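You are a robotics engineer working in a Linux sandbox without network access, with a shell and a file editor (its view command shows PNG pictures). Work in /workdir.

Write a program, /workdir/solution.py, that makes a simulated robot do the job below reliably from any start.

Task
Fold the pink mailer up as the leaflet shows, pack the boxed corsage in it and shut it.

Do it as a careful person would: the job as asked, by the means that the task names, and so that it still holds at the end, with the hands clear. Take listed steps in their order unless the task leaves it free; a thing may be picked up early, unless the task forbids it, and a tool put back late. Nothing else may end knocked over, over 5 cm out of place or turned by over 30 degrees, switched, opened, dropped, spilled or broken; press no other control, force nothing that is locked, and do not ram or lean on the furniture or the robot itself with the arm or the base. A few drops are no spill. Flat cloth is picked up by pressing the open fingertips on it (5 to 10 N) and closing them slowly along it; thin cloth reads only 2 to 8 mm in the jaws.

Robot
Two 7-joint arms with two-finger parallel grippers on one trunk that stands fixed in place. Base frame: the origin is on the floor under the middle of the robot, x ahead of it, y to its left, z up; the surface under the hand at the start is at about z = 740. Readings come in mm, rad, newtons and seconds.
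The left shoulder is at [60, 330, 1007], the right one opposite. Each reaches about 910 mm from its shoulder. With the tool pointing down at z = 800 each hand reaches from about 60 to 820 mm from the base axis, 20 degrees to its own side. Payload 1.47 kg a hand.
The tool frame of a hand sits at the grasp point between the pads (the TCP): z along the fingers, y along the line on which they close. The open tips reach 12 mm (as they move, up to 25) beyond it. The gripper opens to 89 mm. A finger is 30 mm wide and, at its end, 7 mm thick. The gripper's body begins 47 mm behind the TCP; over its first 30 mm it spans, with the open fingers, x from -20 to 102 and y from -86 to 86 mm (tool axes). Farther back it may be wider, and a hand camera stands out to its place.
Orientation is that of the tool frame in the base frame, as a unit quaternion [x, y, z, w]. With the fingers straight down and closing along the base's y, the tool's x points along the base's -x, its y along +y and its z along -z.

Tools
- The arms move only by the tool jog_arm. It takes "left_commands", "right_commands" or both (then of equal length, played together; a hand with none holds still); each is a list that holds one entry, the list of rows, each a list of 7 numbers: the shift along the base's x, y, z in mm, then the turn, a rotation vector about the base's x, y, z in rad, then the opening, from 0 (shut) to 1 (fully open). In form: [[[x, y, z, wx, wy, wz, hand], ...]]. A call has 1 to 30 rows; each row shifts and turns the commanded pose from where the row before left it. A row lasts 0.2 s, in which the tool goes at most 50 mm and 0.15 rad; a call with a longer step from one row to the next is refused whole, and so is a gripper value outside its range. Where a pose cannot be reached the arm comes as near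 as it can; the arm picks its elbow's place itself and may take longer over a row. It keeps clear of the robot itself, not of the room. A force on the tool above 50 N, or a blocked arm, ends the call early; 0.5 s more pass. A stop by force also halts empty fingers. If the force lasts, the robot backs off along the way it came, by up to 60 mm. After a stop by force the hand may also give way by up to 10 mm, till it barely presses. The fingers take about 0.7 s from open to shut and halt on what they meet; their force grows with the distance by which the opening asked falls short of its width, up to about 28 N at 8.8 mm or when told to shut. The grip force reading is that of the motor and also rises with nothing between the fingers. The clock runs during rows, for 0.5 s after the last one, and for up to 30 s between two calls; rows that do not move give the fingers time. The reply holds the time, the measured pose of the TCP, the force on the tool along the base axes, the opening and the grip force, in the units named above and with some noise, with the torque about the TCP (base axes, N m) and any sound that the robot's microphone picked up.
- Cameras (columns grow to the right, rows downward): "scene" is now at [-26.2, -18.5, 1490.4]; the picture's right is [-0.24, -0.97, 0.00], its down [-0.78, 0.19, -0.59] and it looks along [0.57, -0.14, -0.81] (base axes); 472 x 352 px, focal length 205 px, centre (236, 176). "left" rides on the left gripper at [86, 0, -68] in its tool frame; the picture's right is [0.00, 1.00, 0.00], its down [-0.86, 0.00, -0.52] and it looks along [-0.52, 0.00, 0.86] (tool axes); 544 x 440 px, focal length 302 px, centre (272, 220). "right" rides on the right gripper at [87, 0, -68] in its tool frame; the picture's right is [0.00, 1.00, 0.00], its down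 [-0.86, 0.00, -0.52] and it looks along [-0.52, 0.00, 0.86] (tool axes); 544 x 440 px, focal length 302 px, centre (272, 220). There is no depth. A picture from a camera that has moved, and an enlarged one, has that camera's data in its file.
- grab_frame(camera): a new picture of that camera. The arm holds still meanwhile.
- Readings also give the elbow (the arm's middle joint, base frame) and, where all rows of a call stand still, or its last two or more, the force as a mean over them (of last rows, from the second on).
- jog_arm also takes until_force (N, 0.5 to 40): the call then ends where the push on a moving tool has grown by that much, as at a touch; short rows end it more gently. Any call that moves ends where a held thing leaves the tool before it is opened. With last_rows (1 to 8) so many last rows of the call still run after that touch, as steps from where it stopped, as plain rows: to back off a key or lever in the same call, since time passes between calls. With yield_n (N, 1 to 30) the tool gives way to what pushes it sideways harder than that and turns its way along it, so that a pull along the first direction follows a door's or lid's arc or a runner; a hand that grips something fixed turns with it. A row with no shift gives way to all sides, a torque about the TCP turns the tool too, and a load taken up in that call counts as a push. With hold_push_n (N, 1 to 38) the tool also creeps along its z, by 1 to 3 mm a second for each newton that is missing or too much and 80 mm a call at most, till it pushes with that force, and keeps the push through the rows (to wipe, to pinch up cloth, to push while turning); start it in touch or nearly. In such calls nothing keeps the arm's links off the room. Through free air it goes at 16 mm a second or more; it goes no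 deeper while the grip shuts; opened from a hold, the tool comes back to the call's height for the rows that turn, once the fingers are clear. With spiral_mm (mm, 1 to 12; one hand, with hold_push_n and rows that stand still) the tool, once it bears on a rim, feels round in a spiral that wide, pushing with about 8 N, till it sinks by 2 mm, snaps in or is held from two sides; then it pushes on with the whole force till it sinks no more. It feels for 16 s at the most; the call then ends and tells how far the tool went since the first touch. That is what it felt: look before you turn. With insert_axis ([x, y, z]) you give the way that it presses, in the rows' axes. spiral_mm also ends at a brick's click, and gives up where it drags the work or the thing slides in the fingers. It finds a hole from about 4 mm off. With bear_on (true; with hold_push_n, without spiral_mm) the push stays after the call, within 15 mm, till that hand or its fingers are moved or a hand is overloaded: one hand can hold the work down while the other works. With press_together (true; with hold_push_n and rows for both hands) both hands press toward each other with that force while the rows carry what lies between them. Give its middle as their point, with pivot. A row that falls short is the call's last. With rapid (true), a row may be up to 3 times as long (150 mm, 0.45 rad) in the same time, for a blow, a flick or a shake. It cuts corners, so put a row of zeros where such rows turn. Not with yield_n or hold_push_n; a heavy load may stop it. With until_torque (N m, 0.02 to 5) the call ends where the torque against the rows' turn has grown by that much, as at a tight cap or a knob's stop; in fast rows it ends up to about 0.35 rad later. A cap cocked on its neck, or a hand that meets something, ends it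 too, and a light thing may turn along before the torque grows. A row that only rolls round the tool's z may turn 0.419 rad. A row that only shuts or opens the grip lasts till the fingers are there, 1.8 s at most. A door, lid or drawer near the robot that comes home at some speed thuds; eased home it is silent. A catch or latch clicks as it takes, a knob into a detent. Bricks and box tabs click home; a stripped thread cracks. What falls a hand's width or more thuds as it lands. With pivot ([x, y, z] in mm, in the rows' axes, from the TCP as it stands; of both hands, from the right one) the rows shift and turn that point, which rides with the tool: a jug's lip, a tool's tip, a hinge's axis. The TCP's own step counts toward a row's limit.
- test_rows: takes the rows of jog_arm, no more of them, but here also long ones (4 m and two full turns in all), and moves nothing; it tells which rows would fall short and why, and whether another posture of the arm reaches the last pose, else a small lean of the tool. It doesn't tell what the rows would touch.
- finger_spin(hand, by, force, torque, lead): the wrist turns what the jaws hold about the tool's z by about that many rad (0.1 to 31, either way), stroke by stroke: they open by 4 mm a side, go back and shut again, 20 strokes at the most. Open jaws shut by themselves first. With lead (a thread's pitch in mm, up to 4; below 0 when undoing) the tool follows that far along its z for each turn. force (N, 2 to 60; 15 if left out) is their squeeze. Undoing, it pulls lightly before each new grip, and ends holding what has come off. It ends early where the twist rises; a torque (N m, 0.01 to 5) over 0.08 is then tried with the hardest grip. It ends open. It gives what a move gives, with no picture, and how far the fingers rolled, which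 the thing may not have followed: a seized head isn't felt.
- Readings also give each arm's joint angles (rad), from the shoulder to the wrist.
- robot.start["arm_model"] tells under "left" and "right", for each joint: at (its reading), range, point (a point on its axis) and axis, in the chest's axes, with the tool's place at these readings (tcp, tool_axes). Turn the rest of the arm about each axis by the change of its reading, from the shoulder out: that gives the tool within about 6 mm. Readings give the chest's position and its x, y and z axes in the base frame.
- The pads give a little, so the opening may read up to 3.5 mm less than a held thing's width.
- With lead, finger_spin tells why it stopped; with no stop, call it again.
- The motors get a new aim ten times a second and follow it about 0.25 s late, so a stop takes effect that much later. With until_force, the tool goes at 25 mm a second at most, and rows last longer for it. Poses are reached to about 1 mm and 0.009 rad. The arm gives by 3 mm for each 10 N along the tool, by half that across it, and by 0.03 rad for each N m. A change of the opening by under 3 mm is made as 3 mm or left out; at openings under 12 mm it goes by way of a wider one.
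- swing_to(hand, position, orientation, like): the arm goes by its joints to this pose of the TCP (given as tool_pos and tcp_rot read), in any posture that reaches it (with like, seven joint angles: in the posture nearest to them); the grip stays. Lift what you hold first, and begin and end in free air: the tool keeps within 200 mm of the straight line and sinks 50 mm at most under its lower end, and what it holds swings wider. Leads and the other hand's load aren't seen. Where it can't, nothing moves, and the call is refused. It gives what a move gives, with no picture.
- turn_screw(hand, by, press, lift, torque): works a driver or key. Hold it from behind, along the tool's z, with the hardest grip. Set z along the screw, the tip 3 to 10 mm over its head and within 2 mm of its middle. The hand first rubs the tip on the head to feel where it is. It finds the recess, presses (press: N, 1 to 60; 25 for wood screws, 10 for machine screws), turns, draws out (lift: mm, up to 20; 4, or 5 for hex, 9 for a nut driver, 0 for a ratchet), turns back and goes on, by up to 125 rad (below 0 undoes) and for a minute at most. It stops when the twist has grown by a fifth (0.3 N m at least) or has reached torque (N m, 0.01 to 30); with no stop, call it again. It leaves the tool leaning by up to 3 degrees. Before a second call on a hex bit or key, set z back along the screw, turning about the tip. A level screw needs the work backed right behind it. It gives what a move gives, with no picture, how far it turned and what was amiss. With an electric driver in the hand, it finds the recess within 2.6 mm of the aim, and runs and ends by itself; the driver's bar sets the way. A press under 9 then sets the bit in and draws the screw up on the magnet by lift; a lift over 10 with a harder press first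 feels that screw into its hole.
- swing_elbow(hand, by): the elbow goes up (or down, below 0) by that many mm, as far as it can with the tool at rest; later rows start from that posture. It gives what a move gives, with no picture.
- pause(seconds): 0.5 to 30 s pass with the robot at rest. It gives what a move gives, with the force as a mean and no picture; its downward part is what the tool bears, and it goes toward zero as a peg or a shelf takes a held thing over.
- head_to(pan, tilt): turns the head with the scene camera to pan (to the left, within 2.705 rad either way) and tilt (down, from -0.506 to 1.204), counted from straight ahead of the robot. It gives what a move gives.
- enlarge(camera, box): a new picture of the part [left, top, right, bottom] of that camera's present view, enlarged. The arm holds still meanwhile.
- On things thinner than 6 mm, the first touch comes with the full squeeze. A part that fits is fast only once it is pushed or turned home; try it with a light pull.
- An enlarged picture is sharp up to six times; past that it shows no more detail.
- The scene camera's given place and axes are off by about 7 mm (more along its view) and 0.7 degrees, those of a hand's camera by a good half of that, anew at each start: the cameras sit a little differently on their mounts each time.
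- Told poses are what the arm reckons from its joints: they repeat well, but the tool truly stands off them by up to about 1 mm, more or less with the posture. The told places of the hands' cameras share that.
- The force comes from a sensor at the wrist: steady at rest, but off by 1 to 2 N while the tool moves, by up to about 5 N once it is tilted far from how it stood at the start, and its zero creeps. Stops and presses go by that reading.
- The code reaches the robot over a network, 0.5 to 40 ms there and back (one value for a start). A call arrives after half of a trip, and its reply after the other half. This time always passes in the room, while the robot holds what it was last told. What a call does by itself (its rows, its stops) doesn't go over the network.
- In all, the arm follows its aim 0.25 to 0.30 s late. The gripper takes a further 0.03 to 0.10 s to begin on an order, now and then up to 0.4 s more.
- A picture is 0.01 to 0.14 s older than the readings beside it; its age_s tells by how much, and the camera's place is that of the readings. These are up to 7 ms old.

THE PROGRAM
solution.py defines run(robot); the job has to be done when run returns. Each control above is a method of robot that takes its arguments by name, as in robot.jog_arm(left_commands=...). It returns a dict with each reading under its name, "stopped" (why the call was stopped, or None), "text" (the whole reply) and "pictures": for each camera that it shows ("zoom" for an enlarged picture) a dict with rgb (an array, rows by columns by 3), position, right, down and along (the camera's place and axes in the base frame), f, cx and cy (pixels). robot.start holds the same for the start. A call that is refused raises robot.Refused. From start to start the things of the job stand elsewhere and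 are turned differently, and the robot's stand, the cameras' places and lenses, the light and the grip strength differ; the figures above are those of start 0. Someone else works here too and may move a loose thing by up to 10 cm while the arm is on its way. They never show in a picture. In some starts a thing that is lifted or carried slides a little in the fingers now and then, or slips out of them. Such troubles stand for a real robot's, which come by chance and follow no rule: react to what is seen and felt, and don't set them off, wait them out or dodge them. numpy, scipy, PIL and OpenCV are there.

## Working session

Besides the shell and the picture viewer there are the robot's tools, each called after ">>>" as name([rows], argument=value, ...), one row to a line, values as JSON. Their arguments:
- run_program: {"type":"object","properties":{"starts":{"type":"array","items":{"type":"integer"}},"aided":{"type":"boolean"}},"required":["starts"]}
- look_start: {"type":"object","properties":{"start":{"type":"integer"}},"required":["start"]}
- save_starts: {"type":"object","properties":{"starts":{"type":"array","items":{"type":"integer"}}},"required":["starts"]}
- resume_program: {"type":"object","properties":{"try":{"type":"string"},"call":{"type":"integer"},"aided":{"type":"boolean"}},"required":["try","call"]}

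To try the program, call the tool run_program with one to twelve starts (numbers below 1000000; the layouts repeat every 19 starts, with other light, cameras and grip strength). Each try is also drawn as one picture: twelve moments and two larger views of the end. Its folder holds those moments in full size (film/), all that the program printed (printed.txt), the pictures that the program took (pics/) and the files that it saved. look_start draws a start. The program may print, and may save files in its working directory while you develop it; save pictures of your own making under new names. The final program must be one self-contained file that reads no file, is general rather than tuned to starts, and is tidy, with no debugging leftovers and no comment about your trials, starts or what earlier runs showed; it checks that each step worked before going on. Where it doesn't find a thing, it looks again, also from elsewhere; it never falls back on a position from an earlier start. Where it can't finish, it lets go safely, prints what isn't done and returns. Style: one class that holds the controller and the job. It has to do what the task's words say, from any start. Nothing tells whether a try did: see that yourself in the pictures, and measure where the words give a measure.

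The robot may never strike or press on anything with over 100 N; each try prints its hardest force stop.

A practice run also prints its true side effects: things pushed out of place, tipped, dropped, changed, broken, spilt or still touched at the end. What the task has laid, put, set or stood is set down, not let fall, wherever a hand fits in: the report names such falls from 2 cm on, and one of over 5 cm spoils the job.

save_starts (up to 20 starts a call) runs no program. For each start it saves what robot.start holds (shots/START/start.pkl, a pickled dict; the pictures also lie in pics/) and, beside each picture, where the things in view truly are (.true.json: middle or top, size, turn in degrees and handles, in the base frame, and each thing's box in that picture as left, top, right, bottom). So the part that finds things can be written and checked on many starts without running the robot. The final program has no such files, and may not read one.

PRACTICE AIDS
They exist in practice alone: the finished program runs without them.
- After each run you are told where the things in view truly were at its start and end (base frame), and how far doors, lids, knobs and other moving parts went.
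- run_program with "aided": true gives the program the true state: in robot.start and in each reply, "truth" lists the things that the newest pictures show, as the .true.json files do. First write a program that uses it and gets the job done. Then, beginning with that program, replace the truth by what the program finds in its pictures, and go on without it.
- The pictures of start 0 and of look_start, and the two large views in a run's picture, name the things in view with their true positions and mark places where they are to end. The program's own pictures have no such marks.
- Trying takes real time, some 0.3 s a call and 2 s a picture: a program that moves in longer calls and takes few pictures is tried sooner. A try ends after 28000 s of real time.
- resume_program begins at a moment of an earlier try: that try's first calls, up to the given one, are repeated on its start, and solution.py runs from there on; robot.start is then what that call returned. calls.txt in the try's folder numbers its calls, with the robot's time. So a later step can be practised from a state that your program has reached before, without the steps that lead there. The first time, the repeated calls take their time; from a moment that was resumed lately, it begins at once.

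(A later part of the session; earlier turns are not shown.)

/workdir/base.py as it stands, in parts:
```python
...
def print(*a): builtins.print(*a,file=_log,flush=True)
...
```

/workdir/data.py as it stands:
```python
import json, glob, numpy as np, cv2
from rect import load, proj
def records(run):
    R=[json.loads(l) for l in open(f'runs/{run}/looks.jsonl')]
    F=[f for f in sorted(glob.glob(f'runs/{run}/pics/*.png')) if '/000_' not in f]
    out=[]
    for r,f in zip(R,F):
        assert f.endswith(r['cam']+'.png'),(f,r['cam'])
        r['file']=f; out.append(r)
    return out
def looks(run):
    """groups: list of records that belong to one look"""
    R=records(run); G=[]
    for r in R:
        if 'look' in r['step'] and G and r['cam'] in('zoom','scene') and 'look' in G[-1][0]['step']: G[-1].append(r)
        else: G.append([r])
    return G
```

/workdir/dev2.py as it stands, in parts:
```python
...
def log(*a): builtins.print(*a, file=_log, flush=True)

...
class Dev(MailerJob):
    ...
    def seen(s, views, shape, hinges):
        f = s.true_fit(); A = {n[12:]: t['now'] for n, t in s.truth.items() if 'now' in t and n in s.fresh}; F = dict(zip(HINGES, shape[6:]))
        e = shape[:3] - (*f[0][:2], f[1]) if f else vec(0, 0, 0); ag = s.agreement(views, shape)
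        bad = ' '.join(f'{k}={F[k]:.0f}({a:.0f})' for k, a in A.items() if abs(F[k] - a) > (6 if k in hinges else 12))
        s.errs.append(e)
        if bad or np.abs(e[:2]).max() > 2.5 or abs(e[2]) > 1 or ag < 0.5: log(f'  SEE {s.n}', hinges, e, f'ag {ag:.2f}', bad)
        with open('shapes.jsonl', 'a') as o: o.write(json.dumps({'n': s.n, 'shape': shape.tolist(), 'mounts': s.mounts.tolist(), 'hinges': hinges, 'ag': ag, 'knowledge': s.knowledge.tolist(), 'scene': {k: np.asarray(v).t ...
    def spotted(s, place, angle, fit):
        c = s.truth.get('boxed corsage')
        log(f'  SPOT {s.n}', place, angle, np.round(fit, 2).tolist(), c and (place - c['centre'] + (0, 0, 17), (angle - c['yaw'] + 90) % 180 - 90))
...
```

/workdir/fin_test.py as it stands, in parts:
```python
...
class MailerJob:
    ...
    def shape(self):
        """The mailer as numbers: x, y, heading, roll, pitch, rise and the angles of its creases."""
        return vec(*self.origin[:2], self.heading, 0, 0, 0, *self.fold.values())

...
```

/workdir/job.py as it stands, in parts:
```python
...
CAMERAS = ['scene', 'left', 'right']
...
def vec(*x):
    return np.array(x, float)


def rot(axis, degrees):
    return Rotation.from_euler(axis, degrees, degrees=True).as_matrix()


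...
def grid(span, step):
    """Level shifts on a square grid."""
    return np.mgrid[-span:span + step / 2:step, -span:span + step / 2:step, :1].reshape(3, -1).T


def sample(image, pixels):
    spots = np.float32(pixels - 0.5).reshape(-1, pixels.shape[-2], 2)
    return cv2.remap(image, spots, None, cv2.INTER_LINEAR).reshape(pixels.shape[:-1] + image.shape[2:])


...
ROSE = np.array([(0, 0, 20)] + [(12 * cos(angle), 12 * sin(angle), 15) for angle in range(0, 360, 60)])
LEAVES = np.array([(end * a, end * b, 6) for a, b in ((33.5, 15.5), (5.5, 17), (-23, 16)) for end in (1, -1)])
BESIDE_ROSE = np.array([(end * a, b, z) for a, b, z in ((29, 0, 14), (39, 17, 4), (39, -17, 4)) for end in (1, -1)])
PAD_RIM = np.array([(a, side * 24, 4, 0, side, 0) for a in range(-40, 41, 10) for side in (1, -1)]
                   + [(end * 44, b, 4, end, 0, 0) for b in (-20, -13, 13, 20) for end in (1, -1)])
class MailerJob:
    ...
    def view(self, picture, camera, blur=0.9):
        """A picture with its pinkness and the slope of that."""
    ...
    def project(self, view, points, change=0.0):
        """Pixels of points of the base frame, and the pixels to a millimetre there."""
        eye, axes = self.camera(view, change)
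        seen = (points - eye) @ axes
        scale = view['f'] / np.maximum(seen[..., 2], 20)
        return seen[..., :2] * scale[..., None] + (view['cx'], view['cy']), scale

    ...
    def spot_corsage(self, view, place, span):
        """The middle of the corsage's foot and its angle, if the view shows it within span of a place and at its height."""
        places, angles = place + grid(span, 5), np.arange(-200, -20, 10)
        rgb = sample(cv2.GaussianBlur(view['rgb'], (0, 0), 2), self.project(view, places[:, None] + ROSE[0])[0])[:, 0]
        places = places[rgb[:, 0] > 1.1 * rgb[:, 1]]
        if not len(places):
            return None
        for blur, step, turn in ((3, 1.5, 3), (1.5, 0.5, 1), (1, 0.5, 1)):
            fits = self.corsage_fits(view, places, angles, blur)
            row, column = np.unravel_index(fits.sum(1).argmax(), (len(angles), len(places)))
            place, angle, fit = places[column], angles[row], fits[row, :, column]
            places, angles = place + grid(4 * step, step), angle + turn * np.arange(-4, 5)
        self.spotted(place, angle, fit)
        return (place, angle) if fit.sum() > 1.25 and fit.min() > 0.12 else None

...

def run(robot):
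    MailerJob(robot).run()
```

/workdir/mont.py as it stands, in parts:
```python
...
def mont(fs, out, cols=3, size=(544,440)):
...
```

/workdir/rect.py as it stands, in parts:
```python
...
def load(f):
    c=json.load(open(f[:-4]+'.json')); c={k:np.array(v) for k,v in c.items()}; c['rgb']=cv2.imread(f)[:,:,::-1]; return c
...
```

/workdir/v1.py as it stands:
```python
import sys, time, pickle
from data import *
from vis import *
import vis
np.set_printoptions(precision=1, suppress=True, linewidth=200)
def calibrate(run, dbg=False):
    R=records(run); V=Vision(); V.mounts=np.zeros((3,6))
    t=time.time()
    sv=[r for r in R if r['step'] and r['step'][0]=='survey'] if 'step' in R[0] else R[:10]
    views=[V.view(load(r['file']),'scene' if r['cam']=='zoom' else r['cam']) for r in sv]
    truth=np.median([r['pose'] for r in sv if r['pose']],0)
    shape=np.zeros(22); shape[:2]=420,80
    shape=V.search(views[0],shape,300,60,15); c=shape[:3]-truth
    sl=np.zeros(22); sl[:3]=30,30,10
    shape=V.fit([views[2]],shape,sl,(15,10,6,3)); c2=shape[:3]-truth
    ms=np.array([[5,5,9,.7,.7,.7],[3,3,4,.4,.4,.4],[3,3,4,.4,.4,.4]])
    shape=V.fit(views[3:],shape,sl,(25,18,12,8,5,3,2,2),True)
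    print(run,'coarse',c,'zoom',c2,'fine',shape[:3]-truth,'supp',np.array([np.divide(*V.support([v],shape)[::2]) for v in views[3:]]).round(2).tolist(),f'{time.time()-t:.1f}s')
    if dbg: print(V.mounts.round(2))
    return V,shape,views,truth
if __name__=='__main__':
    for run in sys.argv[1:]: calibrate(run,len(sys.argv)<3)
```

```bash
cd /workdir && for s in 1 2 3 4; do echo == $s; grep -n -E "SPOT|corsage|ELBOW|STOP|TROUBLE" runs/083_start$s/log.txt | cut -c1-170 | head -40; done
```

```text
== 1
34:STOP 166 stopped in row 3 (left hand): the held thing left the tool; the commanded pose is now the measured one
68:  SPOT 271 [ 539.7 -271.8  740. ] -104 [1.0, 0.12999999523162842, 0.019999999552965164] (array([ 1.7, -5.8,  0. ]), np.float64(-14.0))
69:  SPOT 272 [369.2  66.7 740. ] -90 [0.9900000095367432, -0.2800000011920929, 0.28999999165534973] (array([-168.8,  332.7,    0. ]), np.float64(0.0))
70:ELBOW 273 [103.0, -382.9, 1297.0]
72:  SPOT 276 [ 535.2 -264.8  740. ] -90 [1.0, 0.2800000011920929, 0.41999998688697815] (array([-2.8,  1.2,  0. ]), np.float64(0.0))
73:[276 459s] corsage at [ 119.1 -400.5    0. ] -90 bw=89 fw=90 lid=-27 llw=87 lwt=88 rlw=87 rwt=86 tf=57 | d[-1.1 -0.2] 0.1 
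75:  SPOT 279 [ 537.2 -264.3  740. ] -91 [0.8799999952316284, 0.6100000143051147, 0.6600000262260437] (array([-0.8,  1.7,  0. ]), np.float64(-1.0))
76:  SPOT 281 [ 536.7 -266.8  740. ] -93 [0.9100000262260437, 0.3799999952316284, 0.5199999809265137] (array([-1.3, -0.8,  0. ]), np.float64(-3.0))
77:[283 467s] corsage held r[ 121.4 -402.1   21.9] F[-0.2 -0.5  2.2] w54 bw=89 fw=90 lid=-27 llw=87 lwt=88 riw=93 rlw=87 rwt=86 tf=57 | d[-1.1 -0.1] 0.2 
78:  SPOT 285 [414.1 143.3 813.2] -90 [0.8399999737739563, 0.33000001311302185, 0.4699999988079071] (array([1.1, 5.3, 3.2]), np.float64(1.0))
79:[287 477s] corsage down 6.5 r[-5.6 -6.2 25. ] F[-0.1 -0.7  0.2] w54 bw=89 fw=90 lid=-27 lwt=88 riw=93 rwt=86 | d[-1.1 -0.2] 0.1 
80:  SPOT 289 [414.7 131.7 740. ] -91 [0.7699999809265137, 0.550000011920929, 0.7400000095367432] (array([ 0.7, -0.3, -3. ]), np.float64(0.0))
81:[289 479s] corsage at [-5. -5.  0.] -91 bw=89 fw=90 lid=-27 llw=87 lwt=88 riw=93 rlw=87 rwt=86 tf=57 | d[-1.  -0.1] 0.0 
87:STOP 307 stopped in row 3 (right hand): the held thing left the tool; the commanded pose is now the measured one
== 2
37:STOP 173 stopped in row 3 (left hand): the held thing left the tool; the commanded pose is now the measured one
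72:  SPOT 278 [377.8  57.4 740. ] -178 [0.9599999785423279, -0.12999999523162842, 0.17000000178813934] (array([-199.2,  352.4,    0. ]), np.float64(74.0))
73:  SPOT 279 [369.3  64.4 740. ] -203 [0.9200000166893005, -0.2199999988079071, 0.12999999523162842] (array([-207.7,  359.4,    0. ]), np.float64(49.0))
74:ELBOW 280 [95.9, -376.0, 1298.9]
76:  SPOT 283 [ 577.3 -295.6  740. ] -72 [0.9900000095367432, 0.25999999046325684, 0.44999998807907104] (array([ 0.3, -0.6,  0. ]), np.float64(0.0))
77:[283 463s] corsage at [ 151.3 -437.     0. ] -72 bw=89 fw=90 lid=-26 liw=92 lwt=88 rlw=87 rwt=87 tf=57 | d[-1.5  2.4] 0.4 
79:  SPOT 286 [ 577.8 -293.6  740. ] -74 [0.8799999952316284, 0.4699999988079071, 0.6200000047683716] (array([0.8, 1.4, 0. ]), np.float64(-2.0))
80:  SPOT 288 [ 577.8 -296.1  740. ] -78 [0.8600000143051147, 0.4699999988079071, 0.4399999976158142] (array([ 0.8, -1.1,  0. ]), np.float64(-6.0))
81:[290 470s] corsage held r[ 151.4 -436.8   20.8] F[ 0.3 -0.2  0.1] w54 bw=89 fw=90 lid=-26 liw=92 lwt=88 riw=92 rlw=87 rwt=87 tf=57 | d[-1.6  2.6] 0.3 
82:  SPOT 292 [414.2 143.1 812.8] -89 [0.41999998688697815, 0.25999999046325684, 0.4000000059604645] (array([1.2, 4.1, 1.8]), np.float64(-1.0))
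83:[294 481s] corsage down -0.0 r[-6.3  0.6 23.8] F[ 0.8 -0.3  0.4] w54 bw=89 fw=90 lid=-26 liw=92 lwt=88 riw=92 rwt=87 | d[-1.5  2.4] 0.4 
84:  SPOT 296 [415.8 139.4 740. ] -88 [0.46000000834465027, 0.3199999928474426, 0.5600000023841858] (array([ 1.8,  0.4, -3. ]), np.float64(1.0))
85:[296 483s] corsage at [-4.5  0.1  0. ] -88 fw=90 lid=-26 liw=92 lwt=88 riw=92 rlw=87 rwt=87 tf=57 | d[-1.4  2.4] 0.4 
90:STOP 310 stopped in row 11 (right hand): the held thing left the tool; the commanded pose is now the measured one
== 3
9:STOP 54 stopped in row 5 (left hand): the force on the tool passed its limit at 50 N (the readings are from after the stop); the
39:STOP 175 stopped in row 3 (left hand): the held thing left the tool; the commanded pose is now the measured one
74:  SPOT 280 [ 507.  -125.4  740. ] -202 [0.8700000047683716, 0.07999999821186066, 0.41999998688697815] (array([ 5. , -1.4,  0. ]), np.float64(1.0))
75:  SPOT 281 [361.5 220.6 740. ] -135 [0.9599999785423279, -0.1599999964237213, 0.09000000357627869] (array([-140.5,  344.6,    0. ]), np.float64(68.0))
76:ELBOW 282 [79.1, -356.9, 1303.1]
78:  SPOT 285 [ 502.5 -123.4  740. ] -204 [0.7599999904632568, 0.5099999904632568, 0.5600000023841858] (array([0.5, 0.6, 0. ]), np.float64(-1.0))
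79:[285 464s] corsage at [  73.9 -267.5    0. ] -204 bw=89 fw=90 lid=-27 liw=92 lwt=88 rlw=87 rwt=88 tf=58 | d[-0.9  2.4] 0.6 
81:  SPOT 288 [ 503.  -123.4  740. ] -203 [0.3499999940395355, 0.5699999928474426, 0.7099999785423279] (array([1. , 0.6, 0. ]), np.float64(0.0))
82:  SPOT 290 [ 504.5 -123.9  740. ] -203 [0.2800000011920929, 0.5, 0.3499999940395355] (array([2.5, 0.1, 0. ]), np.float64(0.0))
83:  SPOT 292 [ 503.5 -122.9  740. ] -203 [0.3499999940395355, 0.5799999833106995, 0.699999988079071] (array([1.5, 1.1, 0. ]), np.float64(0.0))
84:[292 473s] corsage at [  75. -267.    0.] -203 bw=89 lid=-27 liw=92 lwt=88 rlw=87 rwt=88 tf=58 | d[-1.   2.4] 0.6 
85:  SPOT 294 [ 503.5 -123.9  740. ] -203 [0.3700000047683716, 0.6399999856948853, 0.6800000071525574] (array([1.5, 0.1, 0. ]), np.float64(0.0))
86:  SPOT 296 [ 505.  -123.9  740. ] -203 [0.3199999928474426, 0.47999998927116394, 0.3400000035762787] (array([3. , 0.1, 0. ]), np.float64(0.0))
87:  SPOT 298 [ 502.  -123.4  740. ] -203 [0.3700000047683716, 0.5899999737739563, 0.7200000286102295] (array([-0. ,  0.6,  0. ]), np.float64(0.0))
88:[298 477s] corsage at [  73.4 -267.4    0. ] -203 bw=89 lid=-27 liw=92 lwt=88 rlw=87 rwt=88 tf=58 | d[-1.   2.4] 0.6 
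89:  SPOT 300 [ 502.5 -122.9  740. ] -203 [0.30000001192092896, 0.6100000143051147, 0.7200000286102295] (array([0.5, 1.1, 0. ]), np.float64(0.0))
90:  SPOT 302 [ 504.5 -123.9  740. ] -202 [0.27000001072883606, 0.5099999904632568, 0.3799999952316284] (array([2.5, 0.1, 0. ]), np.float64(1.0))
91:  SPOT 304 [ 502.  -123.4  740. ] -203 [0.3199999928474426, 0.5799999833106995, 0.7099999785423279] (array([-0. ,  0.6,  0. ]), np.float64(0.0))
92:[304 481s] corsage at [  73.4 -267.4    0. ] -203 bw=89 lid=-27 liw=92 lwt=88 rlw=87 rwt=88 tf=58 | d[-1.   2.4] 0.6 
93:  SPOT 306 [ 502.5 -123.4  740. ] -203 [0.3400000035762787, 0.5699999928474426, 0.7200000286102295] (array([0.5, 0.6, 0. ]), np.float64(0.0))
94:  SPOT 308 [ 504.5 -123.9  740. ] -203 [0.3199999928474426, 0.47999998927116394, 0.3400000035762787] (array([2.5, 0.1, 0. ]), np.float64(0.0))
95:  SPOT 310 [ 502.  -123.4  740. ] -203 [0.3400000035762787, 0.6100000143051147, 0.7300000190734863] (array([-0. ,  0.6,  0. ]), np.float64(0.0))
96:[310 484s] corsage at [  73.4 -267.4    0. ] -203 bw=89 lid=-27 liw=92 lwt=88 rlw=87 rwt=88 tf=58 | d[-1.   2.4] 0.6 
97:  SPOT 312 [ 502.5 -123.4  740. ] -203 [0.3700000047683716, 0.5799999833106995, 0.7300000190734863] (array([0.5, 0.6, 0. ]), np.float64(0.0))
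98:  SPOT 314 [ 504.5 -123.9  740. ] -203 [0.3400000035762787, 0.44999998807907104, 0.3499999940395355] (array([2.5, 0.1, 0. ]), np.float64(0.0))
99:  SPOT 316 [ 504.  -123.9  740. ] -203 [0.25999999046325684, 0.6299999952316284, 0.699999988079071] (array([2. , 0.1, 0. ]), np.float64(0.0))
100:[316 488s] corsage at [  75.4 -268.     0. ] -203 bw=89 lid=-27 liw=92 lwt=88 rlw=87 rwt=88 tf=58 | d[-1.   2.4] 0.6 
101:  SPOT 318 [ 502.5 -123.4  740. ] -203 [0.3799999952316284, 0.6200000047683716, 0.7099999785423279] (array([0.5, 0.6, 0. ]), np.float64(0.0))
102:  SPOT 320 [ 504.5 -123.9  740. ] -203 [0.27000001072883606, 0.5099999904632568, 0.36000001430511475] (array([2.5, 0.1, 0. ]), np.float64(0.0))
103:  SPOT 322 [ 502.  -123.4  740. ] -203 [0.3400000035762787, 0.550000011920929, 0.7300000190734863] (array([-0. ,  0.6,  0. ]), np.float64(0.0))
104:[322 492s] corsage at [  73.4 -267.4    0. ] -203 bw=89 lid=-27 liw=92 lwt=88 rlw=87 rwt=88 tf=58 | d[-1.   2.4] 0.6 
105:  SPOT 324 [ 503.  -123.9  740. ] -203 [0.2800000011920929, 0.6499999761581421, 0.7099999785423279] (array([1. , 0.1, 0. ]), np.float64(0.0))
106:  SPOT 326 [ 504.5 -123.9  740. ] -203 [0.27000001072883606, 0.5199999809265137, 0.3499999940395355] (array([2.5, 0.1, 0. ]), np.float64(0.0))
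107:  SPOT 328 [ 503.  -123.4  740. ] -205 [0.30000001192092896, 0.7400000095367432, 0.6600000262260437] (array([1. , 0.6, 0. ]), np.float64(-2.0))
108:[328 495s] corsage at [  74.4 -267.5    0. ] -205 bw=89 lid=-27 liw=92 lwt=88 rlw=87 rwt=88 tf=58 | d[-1.   2.4] 0.6 
109:  SPOT 330 [ 503.  -123.4  740. ] -204 [0.28999999165534973, 0.6700000166893005, 0.6700000166893005] (array([1. , 0.6, 0. ]), np.float64(-1.0))
110:  SPOT 332 [ 505.  -124.4  740. ] -203 [0.33000001311302185, 0.46000000834465027, 0.3100000023841858] (array([ 3. , -0.4,  0. ]), np.float64(0.0))
111:TROUBLE RuntimeError('the corsage is not in the mailer') Traceback (most recent call last):
122:    raise RuntimeError('the corsage is not in the mailer')
123:RuntimeError: the corsage is not in the mailer
== 4
36:STOP 166 stopped in row 3 (left hand): the held thing left the tool; the commanded pose is now the measured one
71:  SPOT 270 [ 623.  -156.6  740. ] -126 [0.7300000190734863, 0.1899999976158142, 0.14000000059604645] (array([ 1. , -0.6,  0. ]), np.float64(69.0))
72:  SPOT 271 [375.   66.9 740. ] -89 [0.9800000190734863, -0.23999999463558197, 0.20999999344348907] (array([-247. ,  222.9,    0. ]), np.float64(-74.0))
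73:ELBOW 272 [102.2, -376.0, 1298.1]
75:  SPOT 275 [ 623.5 -158.1  740. ] -196 [1.0, 0.4000000059604645, 0.5600000023841858] (array([ 1.5, -2.1,  0. ]), np.float64(-1.0))
76:[275 459s] corsage at [ 203.4 -293.8    0. ] -196 bw=89 fw=90 lid=-26 llw=88 lwt=88 rlw=86 rwt=87 tf=57 | d[-1.2  0.7] 0.8 
78:  SPOT 278 [ 637.5 -155.1  740. ] -56 [0.3199999928474426, 0.3199999928474426, 0.20999999344348907] (array([15.5,  0.9,  0. ]), np.float64(-41.0))
79:  SPOT 280 [ 624.  -158.6  740. ] -195 [0.23000000417232513, 0.5799999833106995, 0.5699999928474426] (array([ 2. , -2.6,  0. ]), np.float64(0.0))
80:[280 466s] corsage at [ 203.9 -294.3    0. ] -195 bw=89 fw=90 lid=-26 llw=88 lwt=88 rlw=86 tf=57 | d[-1.3  0.7] 0.7 
81:  SPOT 282 [ 623.5 -158.1  740. ] -195 [0.27000001072883606, 0.6200000047683716, 0.6000000238418579] (array([ 1.5, -2.1,  0. ]), np.float64(0.0))
82:  SPOT 284 [ 637.5 -154.1  740. ] -56 [0.28999999165534973, 0.25, 0.17000000178813934] (array([15.5,  1.9,  0. ]), np.float64(-41.0))
83:  SPOT 286 [ 624.  -158.6  740. ] -195 [0.20999999344348907, 0.5600000023841858, 0.5699999928474426] (array([ 2. , -2.6,  0. ]), np.float64(0.0))
84:[286 470s] corsage at [ 203.9 -294.3    0. ] -195 bw=89 fw=90 lid=-26 llw=88 lwt=88 rlw=86 tf=57 | d[-1.3  0.7] 0.7 
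85:  SPOT 288 [ 637.5 -154.6  740. ] -54 [0.25999999046325684, 0.33000001311302185, 0.17000000178813934] (array([15.5,  1.4,  0. ]), np.float64(-39.0))
86:  SPOT 290 [730.  -97.1 740. ] -159 [1.0, -0.3199999928474426, 0.2199999988079071] (array([108. ,  58.9,   0. ]), np.float64(36.0))
87:  SPOT 291 [ 625.  -158.1  740. ] -196 [0.9800000190734863, 0.38999998569488525, 0.5400000214576721] (array([ 3. , -2.1,  0. ]), np.float64(-1.0))
88:[291 472s] corsage at [ 204.9 -293.8    0. ] -196 bw=89 fw=90 lid=-26 llw=88 lwt=88 rlw=86 tf=57 | d[-1.3  0.7] 0.7 
89:  SPOT 293 [ 623.5 -158.6  740. ] -195 [0.23000000417232513, 0.6000000238418579, 0.5799999833106995] (array([ 1.5, -2.6,  0. ]), np.float64(0.0))
90:  SPOT 295 [ 637.5 -154.6  740. ] -56 [0.25999999046325684, 0.30000001192092896, 0.17000000178813934] (array([15.5,  1.4,  0. ]), np.float64(-41.0))
91:  SPOT 297 [ 623.5 -159.1  740. ] -195 [0.25999999046325684, 0.6200000047683716, 0.5899999737739563] (array([ 1.5, -3.1,  0. ]), np.float64(0.0))
92:[297 475s] corsage at [ 203.4 -294.8    0. ] -195 bw=89 fw=90 lid=-26 llw=88 lwt=88 rlw=86 tf=57 | d[-1.3  0.7] 0.7 
93:  SPOT 299 [ 638.  -154.6  740. ] -54 [0.3100000023841858, 0.33000001311302185, 0.15000000596046448] (array([16. ,  1.4,  0. ]), np.float64(-39.0))
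94:  SPOT 301 [ 620.5 -158.6  740. ] -197 [0.23999999463558197, 0.5, 0.6000000238418579] (array([-1.5, -2.6,  0. ]), np.float64(-2.0))
95:[301 477s] corsage at [ 200.4 -294.4    0. ] -197 bw=89 fw=90 lid=-26 llw=88 lwt=88 rlw=86 tf=57 | d[-1.3  0.7] 0.7 
96:  SPOT 303 [ 624.  -158.6  740. ] -195 [0.17000000178813934, 0.6000000238418579, 0.6000000238418579] (array([ 2. , -2.6,  0. ]), np.float64(0.0))
97:  SPOT 305 [ 637.5 -153.6  740. ] -56 [0.25, 0.30000001192092896, 0.17000000178813934] (array([15.5,  2.4,  0. ]), np.float64(-41.0))
98:  SPOT 307 [ 621.  -158.1  740. ] -196 [0.23999999463558197, 0.44999998807907104, 0.6499999761581421] (array([-1. , -2.1,  0. ]), np.float64(-1.0))
99:[307 482s] corsage at [ 200.9 -293.9    0. ] -196 bw=89 fw=90 lid=-26 llw=88 lwt=88 rlw=86 tf=57 | d[-1.3  0.7] 0.7 
100:  SPOT 309 [ 637.5 -154.6  740. ] -56 [0.25, 0.3100000023841858, 0.18000000715255737] (array([15.5,  1.4,  0. ]), np.float64(-41.0))
101:  SPOT 311 [ 728.5 -117.1  740. ] -180 [1.0, -0.1899999976158142, 0.11999999731779099] (array([106.5,  38.9,   0. ]), np.float64(15.0))
102:  SPOT 312 [ 625.  -158.1  740. ] -195 [1.0, 0.33000001311302185, 0.5299999713897705] (array([ 3. , -2.1,  0. ]), np.float64(0.0))
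103:[312 484s] corsage at [ 204.9 -293.8    0. ] -195 bw=89 fw=90 lid=-26 llw=88 lwt=88 rlw=86 tf=57 | d[-1.3  0.7] 0.7 
104:  SPOT 314 [ 623.5 -158.6  740. ] -196 [0.28999999165534973, 0.5600000023841858, 0.5799999833106995] (array([ 1.5, -2.6,  0. ]), np.float64(-1.0))
105:  SPOT 316 [ 638.  -153.6  740. ] -56 [0.2199999988079071, 0.3199999928474426, 0.20000000298023224] (array([16. ,  2.4,  0. ]), np.float64(-41.0))
106:TROUBLE RuntimeError('the corsage is not in the mailer') Traceback (most recent call last):
117:    raise RuntimeError('the corsage is not in the mailer')
118:RuntimeError: the corsage is not in the mailer
```

```bash
cd /workdir && cat rect.py mont.py cor.py v10.py | head -150; ls runs | tail -12
```

```text
import json, cv2, numpy as np, pickle, sys
def load(f):
    c=json.load(open(f[:-4]+'.json')); c={k:np.array(v) for k,v in c.items()}; c['rgb']=cv2.imread(f)[:,:,::-1]; return c
def proj(c,P):
    d=P-c['position']; z=d@c['along']
    return np.stack([c['cx']+c['f']*(d@c['right'])/z, c['cy']+c['f']*(d@c['down'])/z],-1)
if __name__=='__main__':
    x,y,a=pickle.load(open('poses.pkl','rb'))[7]
    S=3.2
    us=np.arange(290,-130,-1/S); vs=np.arange(230,-230,-1/S)
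    V,U=np.meshgrid(vs,us)
    P=np.stack([x+U*np.cos(a)-V*np.sin(a),y+U*np.sin(a)+V*np.cos(a),0*U+743],-1)
    c=load('runs/003_start7/pics/008_zoom.png')
    m=proj(c,P).astype(np.float32)
    im=cv2.remap(np.ascontiguousarray(c['rgb'][:,:,::-1]),m[...,0]-.5,m[...,1]-.5,cv2.INTER_CUBIC)
    for u in range(-120,290,20):
        r=int((290-u)*S); cv2.line(im,(0,r),(im.shape[1],r),(255,255,0) if u%100==0 else (90,90,60),1); cv2.putText(im,str(u),(0,r),0,.45,(0,255,255))
    for v in range(-220,230,20):
        r=int((230-v)*S); cv2.line(im,(r,0),(r,im.shape[0]),(255,255,0) if v%100==0 else (90,90,60),1); cv2.putText(im,str(v),(r,12),0,.45,(0,255,255))
    cv2.imwrite('pics/z.png',im)
import cv2, glob, sys, numpy as np, os
def mont(fs, out, cols=3, size=(544,440)):
    ims=[]
    for f in fs:
        im=cv2.imread(f)
        h,w=im.shape[:2]; s=min(size[0]/w,size[1]/h)
        im=cv2.resize(im,(int(w*s),int(h*s)),interpolation=cv2.INTER_AREA if s<1 else cv2.INTER_CUBIC)
        c=np.zeros((size[1],size[0],3),np.uint8); c[:im.shape[0],:im.shape[1]]=im
        cv2.putText(c,os.path.basename(f)[:-4],(3,14),0,0.5,(0,255,255),1)
        ims.append(c)
    while len(ims)%cols: ims.append(np.zeros_like(ims[0]))
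    cv2.imwrite(out, np.vstack([np.hstack(ims[i:i+cols]) for i in range(0,len(ims),cols)]))
if __name__=='__main__':
    import argparse
    p=argparse.ArgumentParser(); p.add_argument('files',nargs='+'); p.add_argument('-c',type=int,default=3); p.add_argument('-w',type=int,default=472); p.add_argument('-r',type=float,default=0.75); p.add_argument('-o',default='pics/z.png')
    a=p.parse_args(); mont(a.files,a.o,a.c,(a.w,int(a.w*a.r)))
from vis import *

ROSE = np.array([(0, 0, 20)] + [(12 * cos(angle), 12 * sin(angle), 15) for angle in range(0, 360, 60)])
LEAVES = np.array([(end * a, end * b, 6) for a, b in ((33.5, 15.5), (5.5, 17), (-23, 16)) for end in (1, -1)])
BLOOMS = np.array([(end * a, b, z) for a, b, z in ((29, 0, 14), (39, 17, 4), (39, -17, 4)) for end in (1, -1)])
PAD = np.array([(a, side * 24, 0, side) for a in range(-40, 41, 10) for side in (1, -1)]
               + [(end * 44, b, end, 0) for b in (-20, -13, 13, 20) for end in (1, -1)])


class Cor(Vision):
    def corsage_fits(self, view, places, angles, blur):
        """How well the red rose, the leaves, the pale flowers and the rim of the dark pad fit at each angle and place."""
        scale = np.median(self.project(view, places)[1])
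        red, green, blue = np.moveaxis(np.log(cv2.GaussianBlur(np.float32(view['rgb']), (0, 0), max(blur * scale, 0.7)) + 10), 2, 0)
        image = np.dstack([red - green, 2 * green - red - blue, red])
        image[..., :2] -= np.clip(np.median(image[..., :2], (0, 1)), -0.1, 0.1)
        rims = [np.column_stack([PAD[:, :2] + out * (1.2 * blur + 0.7) * PAD[:, 2:], np.full(len(PAD), 4)]) for out in (1, -1)]
        fits = []
        for angle in angles:
            rose, leaves, blooms, outside, inside = [sample(image, self.project(view, places[:, None] + part @ rot('z', angle).T)[0])
                                                     for part in (ROSE, LEAVES, BLOOMS, *rims)]
            fits.append([np.clip((rose[..., 0] - np.median(blooms[..., 0], 1)[:, None]) / 0.35, -1, 1).mean(1),
                         np.tanh(leaves[..., 1] / 0.3).mean(1) - np.tanh(blooms[..., 1] / 0.3).mean(1).clip(0),
                         np.tanh((outside - inside)[..., 2] / 0.3).mean(1)])
        return np.array(fits)

    def spot_corsage(self, view, place, span):
        places = place + np.mgrid[-span:span + 1:5, -span:span + 1:5, :1].reshape(3, -1).T
        rgb = sample(cv2.GaussianBlur(np.float32(view['rgb']), (0, 0), 2), self.project(view, places[:, None] + ROSE[0])[0])[:, 0]
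        places = places[rgb[:, 0] > 1.15 * rgb[:, 1]]
        if not len(places): return None
        angles = np.arange(-200, -20, 10)
        for blur, size, turn in ((3, 1.5, 3), (1.5, 0.5, 1), (1, 0, 0)):
            fits = self.corsage_fits(view, places, angles, blur)
            best = np.unravel_index(fits.sum(1).argmax(), (len(angles), len(places)))
            angle, place, fit = angles[best[0]], places[best[1]], fits[best[0], :, best[1]]
            places, angles = place + size * np.mgrid[-4:5, -4:5, :1].reshape(3, -1).T, angle + turn * np.arange(-4, 5)
        return place, angle, fit
from v1 import *
from cor import *
np.set_printoptions(precision=2)
D=pickle.load(open('cors.pkl','rb')); V=Cor(); out=[]
for run,M,r in D[int(sys.argv[1])::2]:
    if 'set_down' in r['step'] or r['cam']=='scene': continue
    V.mounts=M; v=V.view(load(r['file']),'scene' if r['cam']=='zoom' else r['cam']); c=r['corsage']; P=vec(*c['centre'])-(0,0,17)
    o=V.spot_corsage(v,vec(520,-50,740),350)
    if o: out.append((r['cam'],np.linalg.norm((o[0]-P)[:2]),abs((o[1]-c['yaw']+90)%180-90),*o[2],r['file']))
pickle.dump(out,open(f'o{sys.argv[1]}.pkl','wb'))
080_start0
080_start11
080_start17
080_start7
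081_start10
081_start14
081_start24
081_start37
083_start1
083_start2
083_start3
083_start4
```

```bash
cd /workdir && ls runs/083_start3/pics | tail -34 | tr '\n' ' '; echo; ls runs/083_start4/pics | tail -34| tr '\n' ' '; python3 - <<'E'
from data import *
from mont import mont
fs=[]
for run,ns in (('083_start3',(280,281,285,288,290)),('083_start4',(270,275,278,280)),('083_start2',(278,292,296))):
    R={r['n']:r for r in records(run)}
    fs+= [R[n]['file'] for n in ns]
mont(fs,'pics/z.png',4,(450,364))
E
```

```text
348_right.json 348_right.png 350_right.json 350_right.png 352_right.json 352_right.png 354_right.json 354_right.png 356_right.json 356_right.png 358_right.json 358_right.png 360_right.json 360_right.png 362_right.json 362_right.png 364_right.json 364_right.png 366_right.json 366_right.png 368_right.json 368_right.png 371_right.json 371_right.png 373_right.json 373_right.png 375_right.json 375_right.png 377_zoom.json 377_zoom.png 378_left.json 378_left.png 379_right.json 379_right.png 
331_zoom.json 331_zoom.png 333_right.json 333_right.png 335_right.json 335_right.png 337_right.json 337_right.png 339_right.json 339_right.png 342_right.json 342_right.png 344_right.json 344_right.png 346_right.json 346_right.png 348_right.json 348_right.png 350_right.json 350_right.png 352_right.json 352_right.png 353_zoom.json 353_zoom.png 355_right.json 355_right.png 357_right.json 357_right.png 359_zoom.json 359_zoom.png 360_left.json 360_left.png 361_right.json 361_right.png 
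```

View /workdir/pics/z.png

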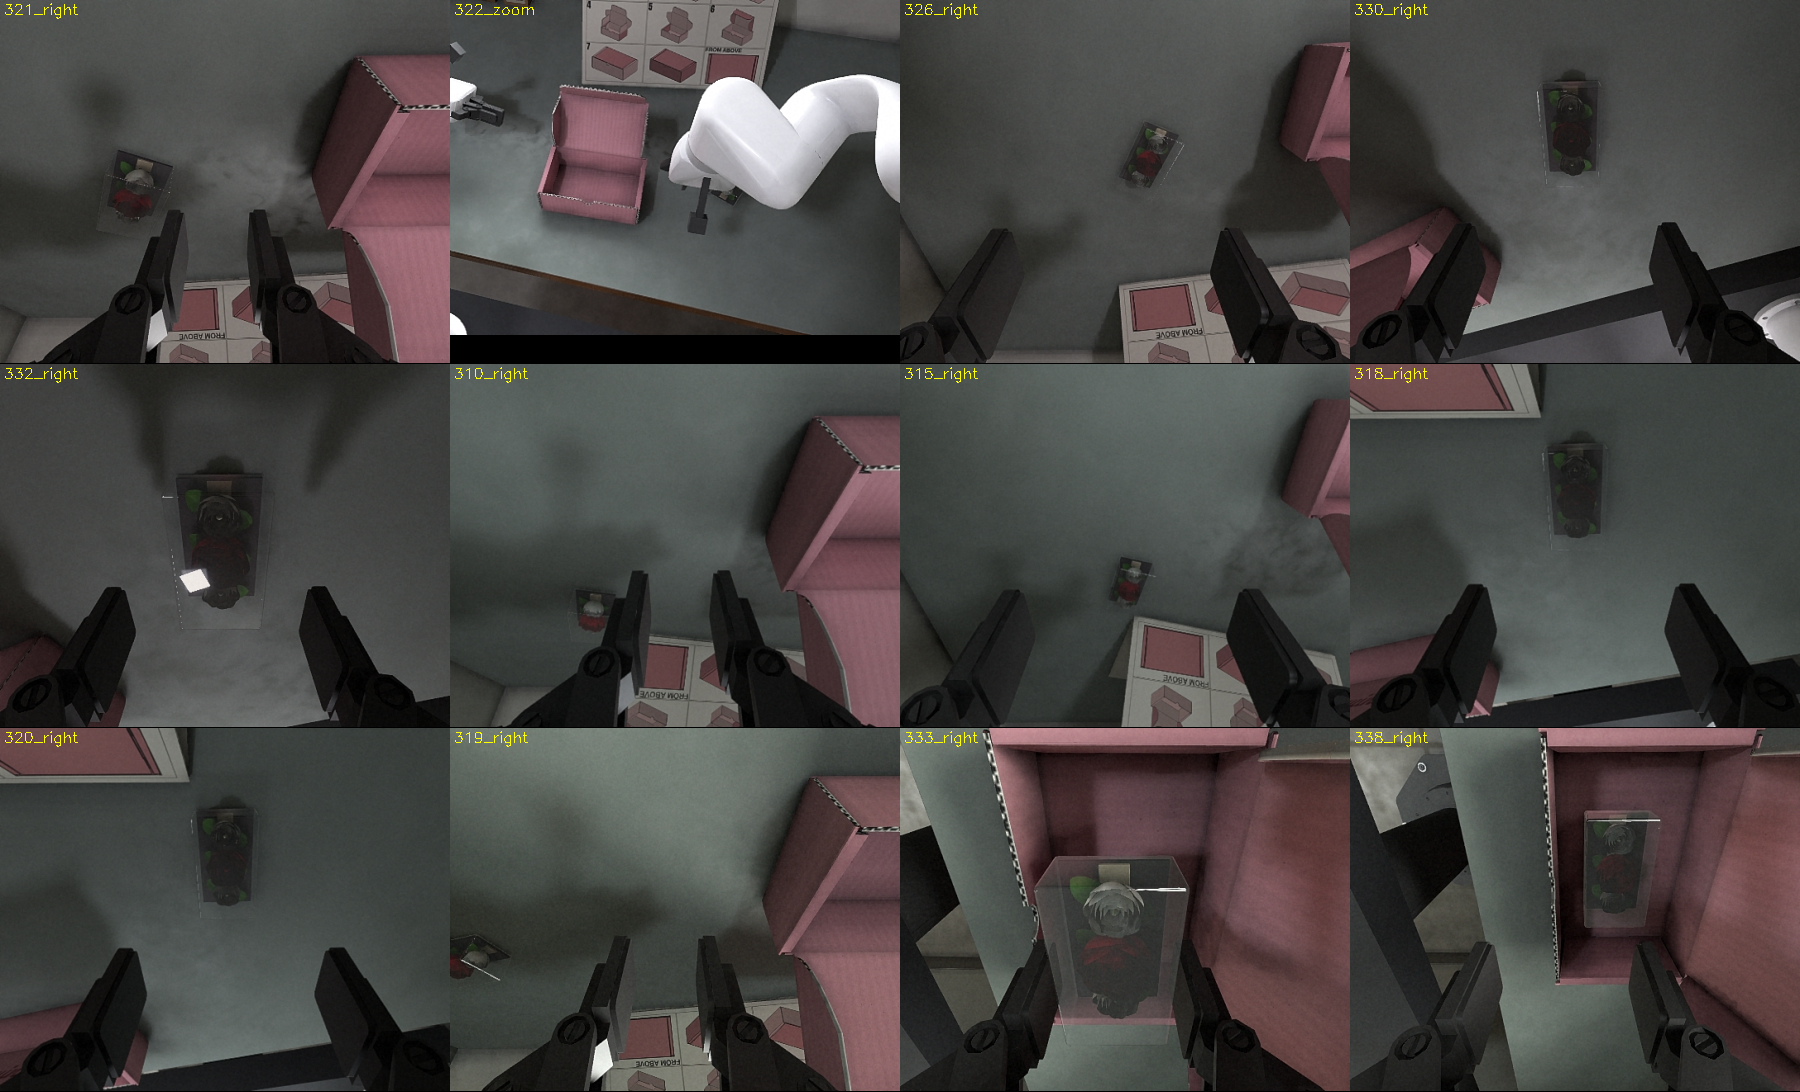

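```bash
cd /workdir && cat > cd1.py <<'E'
# dataset of corsage pictures: (run, mounts, record)
import pickle, json, sys, numpy as np
from data import *
D=pickle.load(open('cors.pkl','rb'))
print(len(D), D[0][0], np.shape(D[0][1]), D[0][2]['step'])
out=[]
for run in sys.argv[1:]:
    S=[json.loads(l) for l in open(f'runs/{run}/shapes.jsonl')]
    M=np.array(S[-1]['mounts']); seen=set()
    for r in records(run):
        if r['corsage'] and ('pack' in r['step']):
            key=(r['cam'],*np.round(np.array(r['hands']['right'][0])/12))
            if key in seen: continue
            seen.add(key); out.append((run,M,r))
print(len(out))
pickle.dump(out,open('cors2.pkl','wb'))
import collections
print(collections.Counter((r['cam'],r['step'][-3] if len(r['step'])>2 else '') for _,_,r in D))
E
python3 cd1.py 083_start1 083_start2 083_start3 083_start4; cat f1.py | head -30
```

```text
1038 081_start10 (3, 6) ['survey', 'picture']
27
Counter({('zoom', ''): 180, ('scene', 'fold_until'): 76, ('zoom', 'flick'): 65, ('scene', 'raised'): 61, ('right', 'fold_until'): 54, ('right', 'raised'): 51, ('left', 'fold_until'): 29, ('zoom', 'ears'): 27, ('left', 'survey'): 24, ('right', 'survey'): 24, ('scene', ''): 22, ('scene', 'hold'): 21, ('right', 'drag'): 18, ('left', 'hold'): 16, ('scene', 'drag'): 14, ('right', 'tow'): 14, ('scene', 'tow'): 14, ('zoom', 'side_up'): 14, ('zoom', 'side_wall'): 14, ('scene', 'side_over'): 14, ('left', 'lid_back'): 14, ('scene', 'lid_back'): 14, ('left', 'raised'): 14, ('right', 'shut'): 12, ('scene', 'shut'): 12, ('scene', 'ears'): 11, ('scene', 'wing'): 11, ('zoom', 'wing'): 11, ('zoom', 'back_wall'): 9, ('zoom', 'pack'): 9, ('right', 'pack'): 9, ('zoom', 'front_wall'): 8, ('right', 'back_over'): 8, ('zoom', 'back_over'): 8, ('right', 'hold'): 8, ('left',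 'ears'): 8, ('left', 'straddle'): 8, ('right', 'ears'): 8, ('scene', 'pack'): 8, ('scene', 'back_over'): 7, ('scene', 'straddle'): 7, ('right', 'side_over'): 7, ('left', 'side_over'): 7, ('right', 'tuck'): 6, ('scene', 'tuck'): 6, ('zoom', 'tuck'): 6, ('right', 'take_wall'): 6, ('scene', 'take_wall'): 6, ('left', 'wing'): 6, ('left', 'steady'): 6, ('scene', 'steady'): 6, ('right', ''): 6, ('right', 'wing'): 5, ('right', 'pick'): 5, ('right', 'set_down'): 4})
import pickle,sys,time
from data import *
from fin_test import *
np.set_printoptions(precision=1,suppress=True)
run='081_start24'; R=records(run); G=looks(run)
class Rob:
    class Refused(Exception): pass
    start=pickle.load(open('shots/5/start.pkl','rb'))
class F(MailerJob):
    def call(s,tool,**kw):
        if tool in('grab_frame','enlarge'):
            cam=kw['camera'] if tool=='grab_frame' else 'zoom'
            r=next(r for r in s.q if r['cam']==cam)
            if sum(x['cam']==cam for x in s.q)>1: s.q.remove(r)
            print('  ',tool,kw,r['file']); return {'pictures':{cam:load(r['file'])}}
    def move(s,*a,**k): return None
    def enter(s,*a): pass
j=F(Rob); j.q=[r for r in R if r['step'][:1]==['survey']]
t=time.time(); j.survey(); print(j.origin,j.heading,R[3]['pose'],time.time()-t); print(j.table_edge())
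j.q=list(G[10]); j.look(RIGHT); print(j.origin,j.heading,G[10][0]['pose'])
t=time.time();j.q=list(G[11]); j.look(RIGHT); print(j.origin,j.heading,G[11][0]['pose'],time.time()-t)
j.q=[r for r in R if 'pick' in r['step']]; j.origin=vec(415,138,740); j.axes=np.eye(3)
o=j.find_corsage(RIGHT); print(o,j.q[0]['corsage']); print(j.pick(RIGHT,*o))
j.q=[r for r in R if 'set_down' in r['step']]
try: j.set_down(RIGHT)
except RuntimeError as e: print(e)
j.let_go()
```

```bash
cd /workdir && cat > c2.py <<'E'
import pickle, sys, time
from data import *
exec(open('job.py').read().replace('self.spotted(','self.last=(').replace('def run(robot)','def run_(robot)'))
np.set_printoptions(precision=2,suppress=True,linewidth=200)
class Rob:
    start=pickle.load(open('shots/5/start.pkl','rb'))
class V(MailerJob):
    K=(0.35,0.3,0.3); OFF=10; M=0.7
    def tinted(self, view, blur):
        red, green, blue = np.log(cv2.split(cv2.GaussianBlur(view['rgb'], (0, 0), max(blur, 0.7)) + self.OFF))
        tints = np.dstack([red - green, 2 * green - red - blue])
        return np.dstack([tints - np.clip(np.median(tints, (0, 1)), -0.15, 0.15), red])
    def corsage_fits(self, view, places, angles, blur):
        image=self.tinted(view, blur*np.median(self.project(view, places)[1]))
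        rims = [PAD_RIM[:, :3] + out * (1.2 * blur + self.M) * PAD_RIM[:, 3:] for out in (1, -1)]
        fits = []
        for angle in angles:
            rose, leaves, beside, outside, inside = [sample(image, self.project(view, places[:, None] + part @ rot('z', angle).T)[0])
                                                     for part in (ROSE, LEAVES, BESIDE_ROSE, *rims)]
            fits.append([np.tanh((rose[..., 0] - np.median(beside[..., 0], 1)[:, None]) / self.K[0]).mean(1),
                         np.tanh(leaves[..., 1] / self.K[1]).mean(1) - np.tanh(beside[..., 1] / self.K[1]).mean(1).clip(0),
                         np.tanh((outside - inside)[..., 2] / self.K[2]).mean(1)])
        return np.array(fits)
    def refine(self, view, places, angles):
        for blur, step, turn in ((3, 1.5, 3), (1.5, 0.5, 1), (1.2, 0.5, 1)):
            fits = self.corsage_fits(view, places, angles, blur)
            row, column = np.unravel_index(fits.sum(1).argmax(), (len(angles), len(places)))
            place, angle, fit = places[column], angles[row], fits[row, :, column]
            places, angles = place + grid(4 * step, step), angle + turn * np.arange(-4, 5)
        return place, angle, fit
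j=V(Rob)
def getview(M,r):
    j.mounts=M; return j.view(load(r['file']),CAMERAS.index('scene' if r['cam']=='zoom' else r['cam']))
if __name__=='__main__':
    D=pickle.load(open('cors2.pkl','rb'))
    for run,M,r in D:
        v=getview(M,r); c=r['corsage']; P=vec(*c['centre'])-(0,0,17); s=f"{run[4:]} {r['n']} {r['cam']} z{r['hands']['right'][0][2]-740:.0f}"
        for j.K,j.OFF,j.M in (((.35,.3,.3),10,.7),((.15,.15,.15),5,1.5),((.2,.2,.2),5,2.5)):
            p,a,f=j.refine(v,P+grid(40,5),np.arange(-200,-20,10))
            s+=f" | {np.linalg.norm(p-P):4.1f} {(a-c['yaw']+90)%180-90:3.0f} {f}"
        print(s, f"red {sample(j.tinted(v,2),j.project(v,(P+ROSE[:1])[None])[0])[0,0,0]:.2f}")
E
time python3 c2.py
```

```text
start1 271 right z131 |  7.2 -14 [0.9  0.11 0.03] |  5.7  -6 [0.92 0.06 0.25] |  5.7  -6 [0.87 0.04 0.26] red 0.73
start1 272 zoom z131 | 37.5  64 [ 0.09 -0.03  0.42] | 39.5  65 [ 0.22 -0.01  0.54] | 40.4  66 [0.18 0.01 0.52] red 0.01
start1 276 right z250 |  2.7   0 [0.87 0.28 0.42] |  2.5   1 [1.   0.3  0.66] |  2.2   1 [0.98 0.31 0.65] red 0.56
start1 279 right z172 |  1.6  -1 [0.73 0.58 0.68] |  1.6  -1 [0.95 0.69 0.95] |  2.2   0 [0.92 0.64 0.92] red 0.30
start1 281 right z78 |  1.6  -2 [0.78 0.34 0.57] |  2.5  -1 [0.98 0.51 0.89] |  2.2  -2 [0.95 0.44 0.87] red 0.65
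start1 285 right z114 |  2.7   1 [0.75 0.26 0.51] |  3.8   1 [0.82 0.38 0.76] |  3.5   3 [0.81 0.33 0.72] red 0.57
start1 289 right z152 |  0.5   0 [0.64 0.54 0.77] |  1.4   0 [0.92 0.68 0.9 ] |  1.4   0 [0.86 0.67 0.89] red 0.32
start2 278 right z130 |  8.2  -7 [0.52 0.25 0.16] |  9.7  -7 [0.75 0.26 0.14] |  9.4  -8 [0.73 0.27 0.12] red 0.62
start2 279 zoom z130 | 47.6  48 [0.04 0.07 0.43] | 32.6  -4 [0.29 0.26 0.24] | 41.3  47 [0.18 0.17 0.41] red -0.00
start2 283 right z250 |  1.4  -1 [0.86 0.23 0.47] |  2.8  -2 [0.99 0.28 0.77] |  2.9  -3 [0.98 0.28 0.8 ] red 0.70
start2 286 right z172 |  1.8  -1 [0.72 0.49 0.67] |  1.8  -1 [0.95 0.61 0.96] |  2.1  -2 [0.89 0.6  0.93] red 0.37
start2 288 right z76 |  1.6  -4 [0.76 0.39 0.52] |  0.7  -2 [0.97 0.45 0.93] |  1.1  -4 [0.93 0.45 0.91] red 0.68
start2 292 right z114 | 55.2  -9 [0.38 0.29 0.33] |  4.3   2 [0.64 0.3  0.64] | 55.4  -4 [0.35 0.39 0.53] red 0.08
start2 296 right z152 |  2.0   1 [0.44 0.24 0.61] |  3.6   1 [0.75 0.42 0.69] |  4.0   1 [0.66 0.43 0.67] red 0.17
start3 280 right z130 |  5.7   1 [0.73 0.08 0.42] |  6.8   2 [0.96 0.09 0.71] |  6.2   2 [0.91 0.11 0.63] red 0.43
start3 281 zoom z130 | 28.4 -69 [-0.    0.03  0.33] | 36.4 -68 [0.19 0.03 0.44] | 35.0 -77 [ 0.13 -0.05  0.55] red 0.02
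start3 285 right z250 |  1.1  -2 [0.66 0.53 0.57] |  1.8   0 [0.92 0.63 0.93] |  1.4  -1 [0.87 0.58 0.91] red 0.45
start3 288 right z173 |  0.7   0 [0.33 0.57 0.71] |  0.0  -2 [0.66 0.8  0.92] |  0.5  -3 [0.56 0.73 0.91] red 0.21
start3 290 right z77 |  2.5   0 [0.25 0.48 0.35] |  2.7  -1 [0.55 0.61 0.55] |  2.7  -2 [0.46 0.61 0.58] red 0.11
start3 292 right z166 |  1.8   0 [0.33 0.58 0.71] |  1.5  -1 [0.65 0.82 0.96] |  1.1  -2 [0.57 0.72 0.92] red 0.20
start4 270 right z130 |  1.1  69 [0.65 0.18 0.14] |  4.5  46 [0.76 0.3  0.21] |  1.1  72 [0.76 0.24 0.19] red 0.57
start4 271 zoom z130 | 57.7 -40 [ 0.04 -0.16 -0.  ] | 57.7 -40 [ 0.09 -0.33 -0.  ] | 58.0 -39 [ 0.07 -0.26 -0.  ] red -0.00
start4 275 right z251 |  2.2   0 [0.84 0.38 0.61] |  1.8   0 [0.99 0.6  0.88] |  1.8   0 [0.97 0.55 0.91] red 0.69
start4 278 right z173 |  3.2  -1 [0.22 0.55 0.63] |  3.4  -2 [0.53 0.8  0.93] |  3.4  -3 [0.41 0.73 0.89] red 0.13
start4 280 right z165 |  3.2  -1 [0.23 0.57 0.58] |  3.6  -2 [0.52 0.71 0.91] |  3.6  -1 [0.41 0.67 0.91] red 0.17
start4 284 right z78 |  2.8  -1 [0.22 0.47 0.52] |  2.9  -2 [0.5  0.63 0.8 ] |  2.9  -2 [0.4  0.59 0.81] red 0.09
start4 291 zoom z166 |  3.6  -1 [0.87 0.38 0.57] |  4.2   1 [1.   0.55 0.83] |  4.5  -3 [0.99 0.51 0.81] red 0.76
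real	0m5.035s
user	0m5.055s
sys	0m0.082s
```

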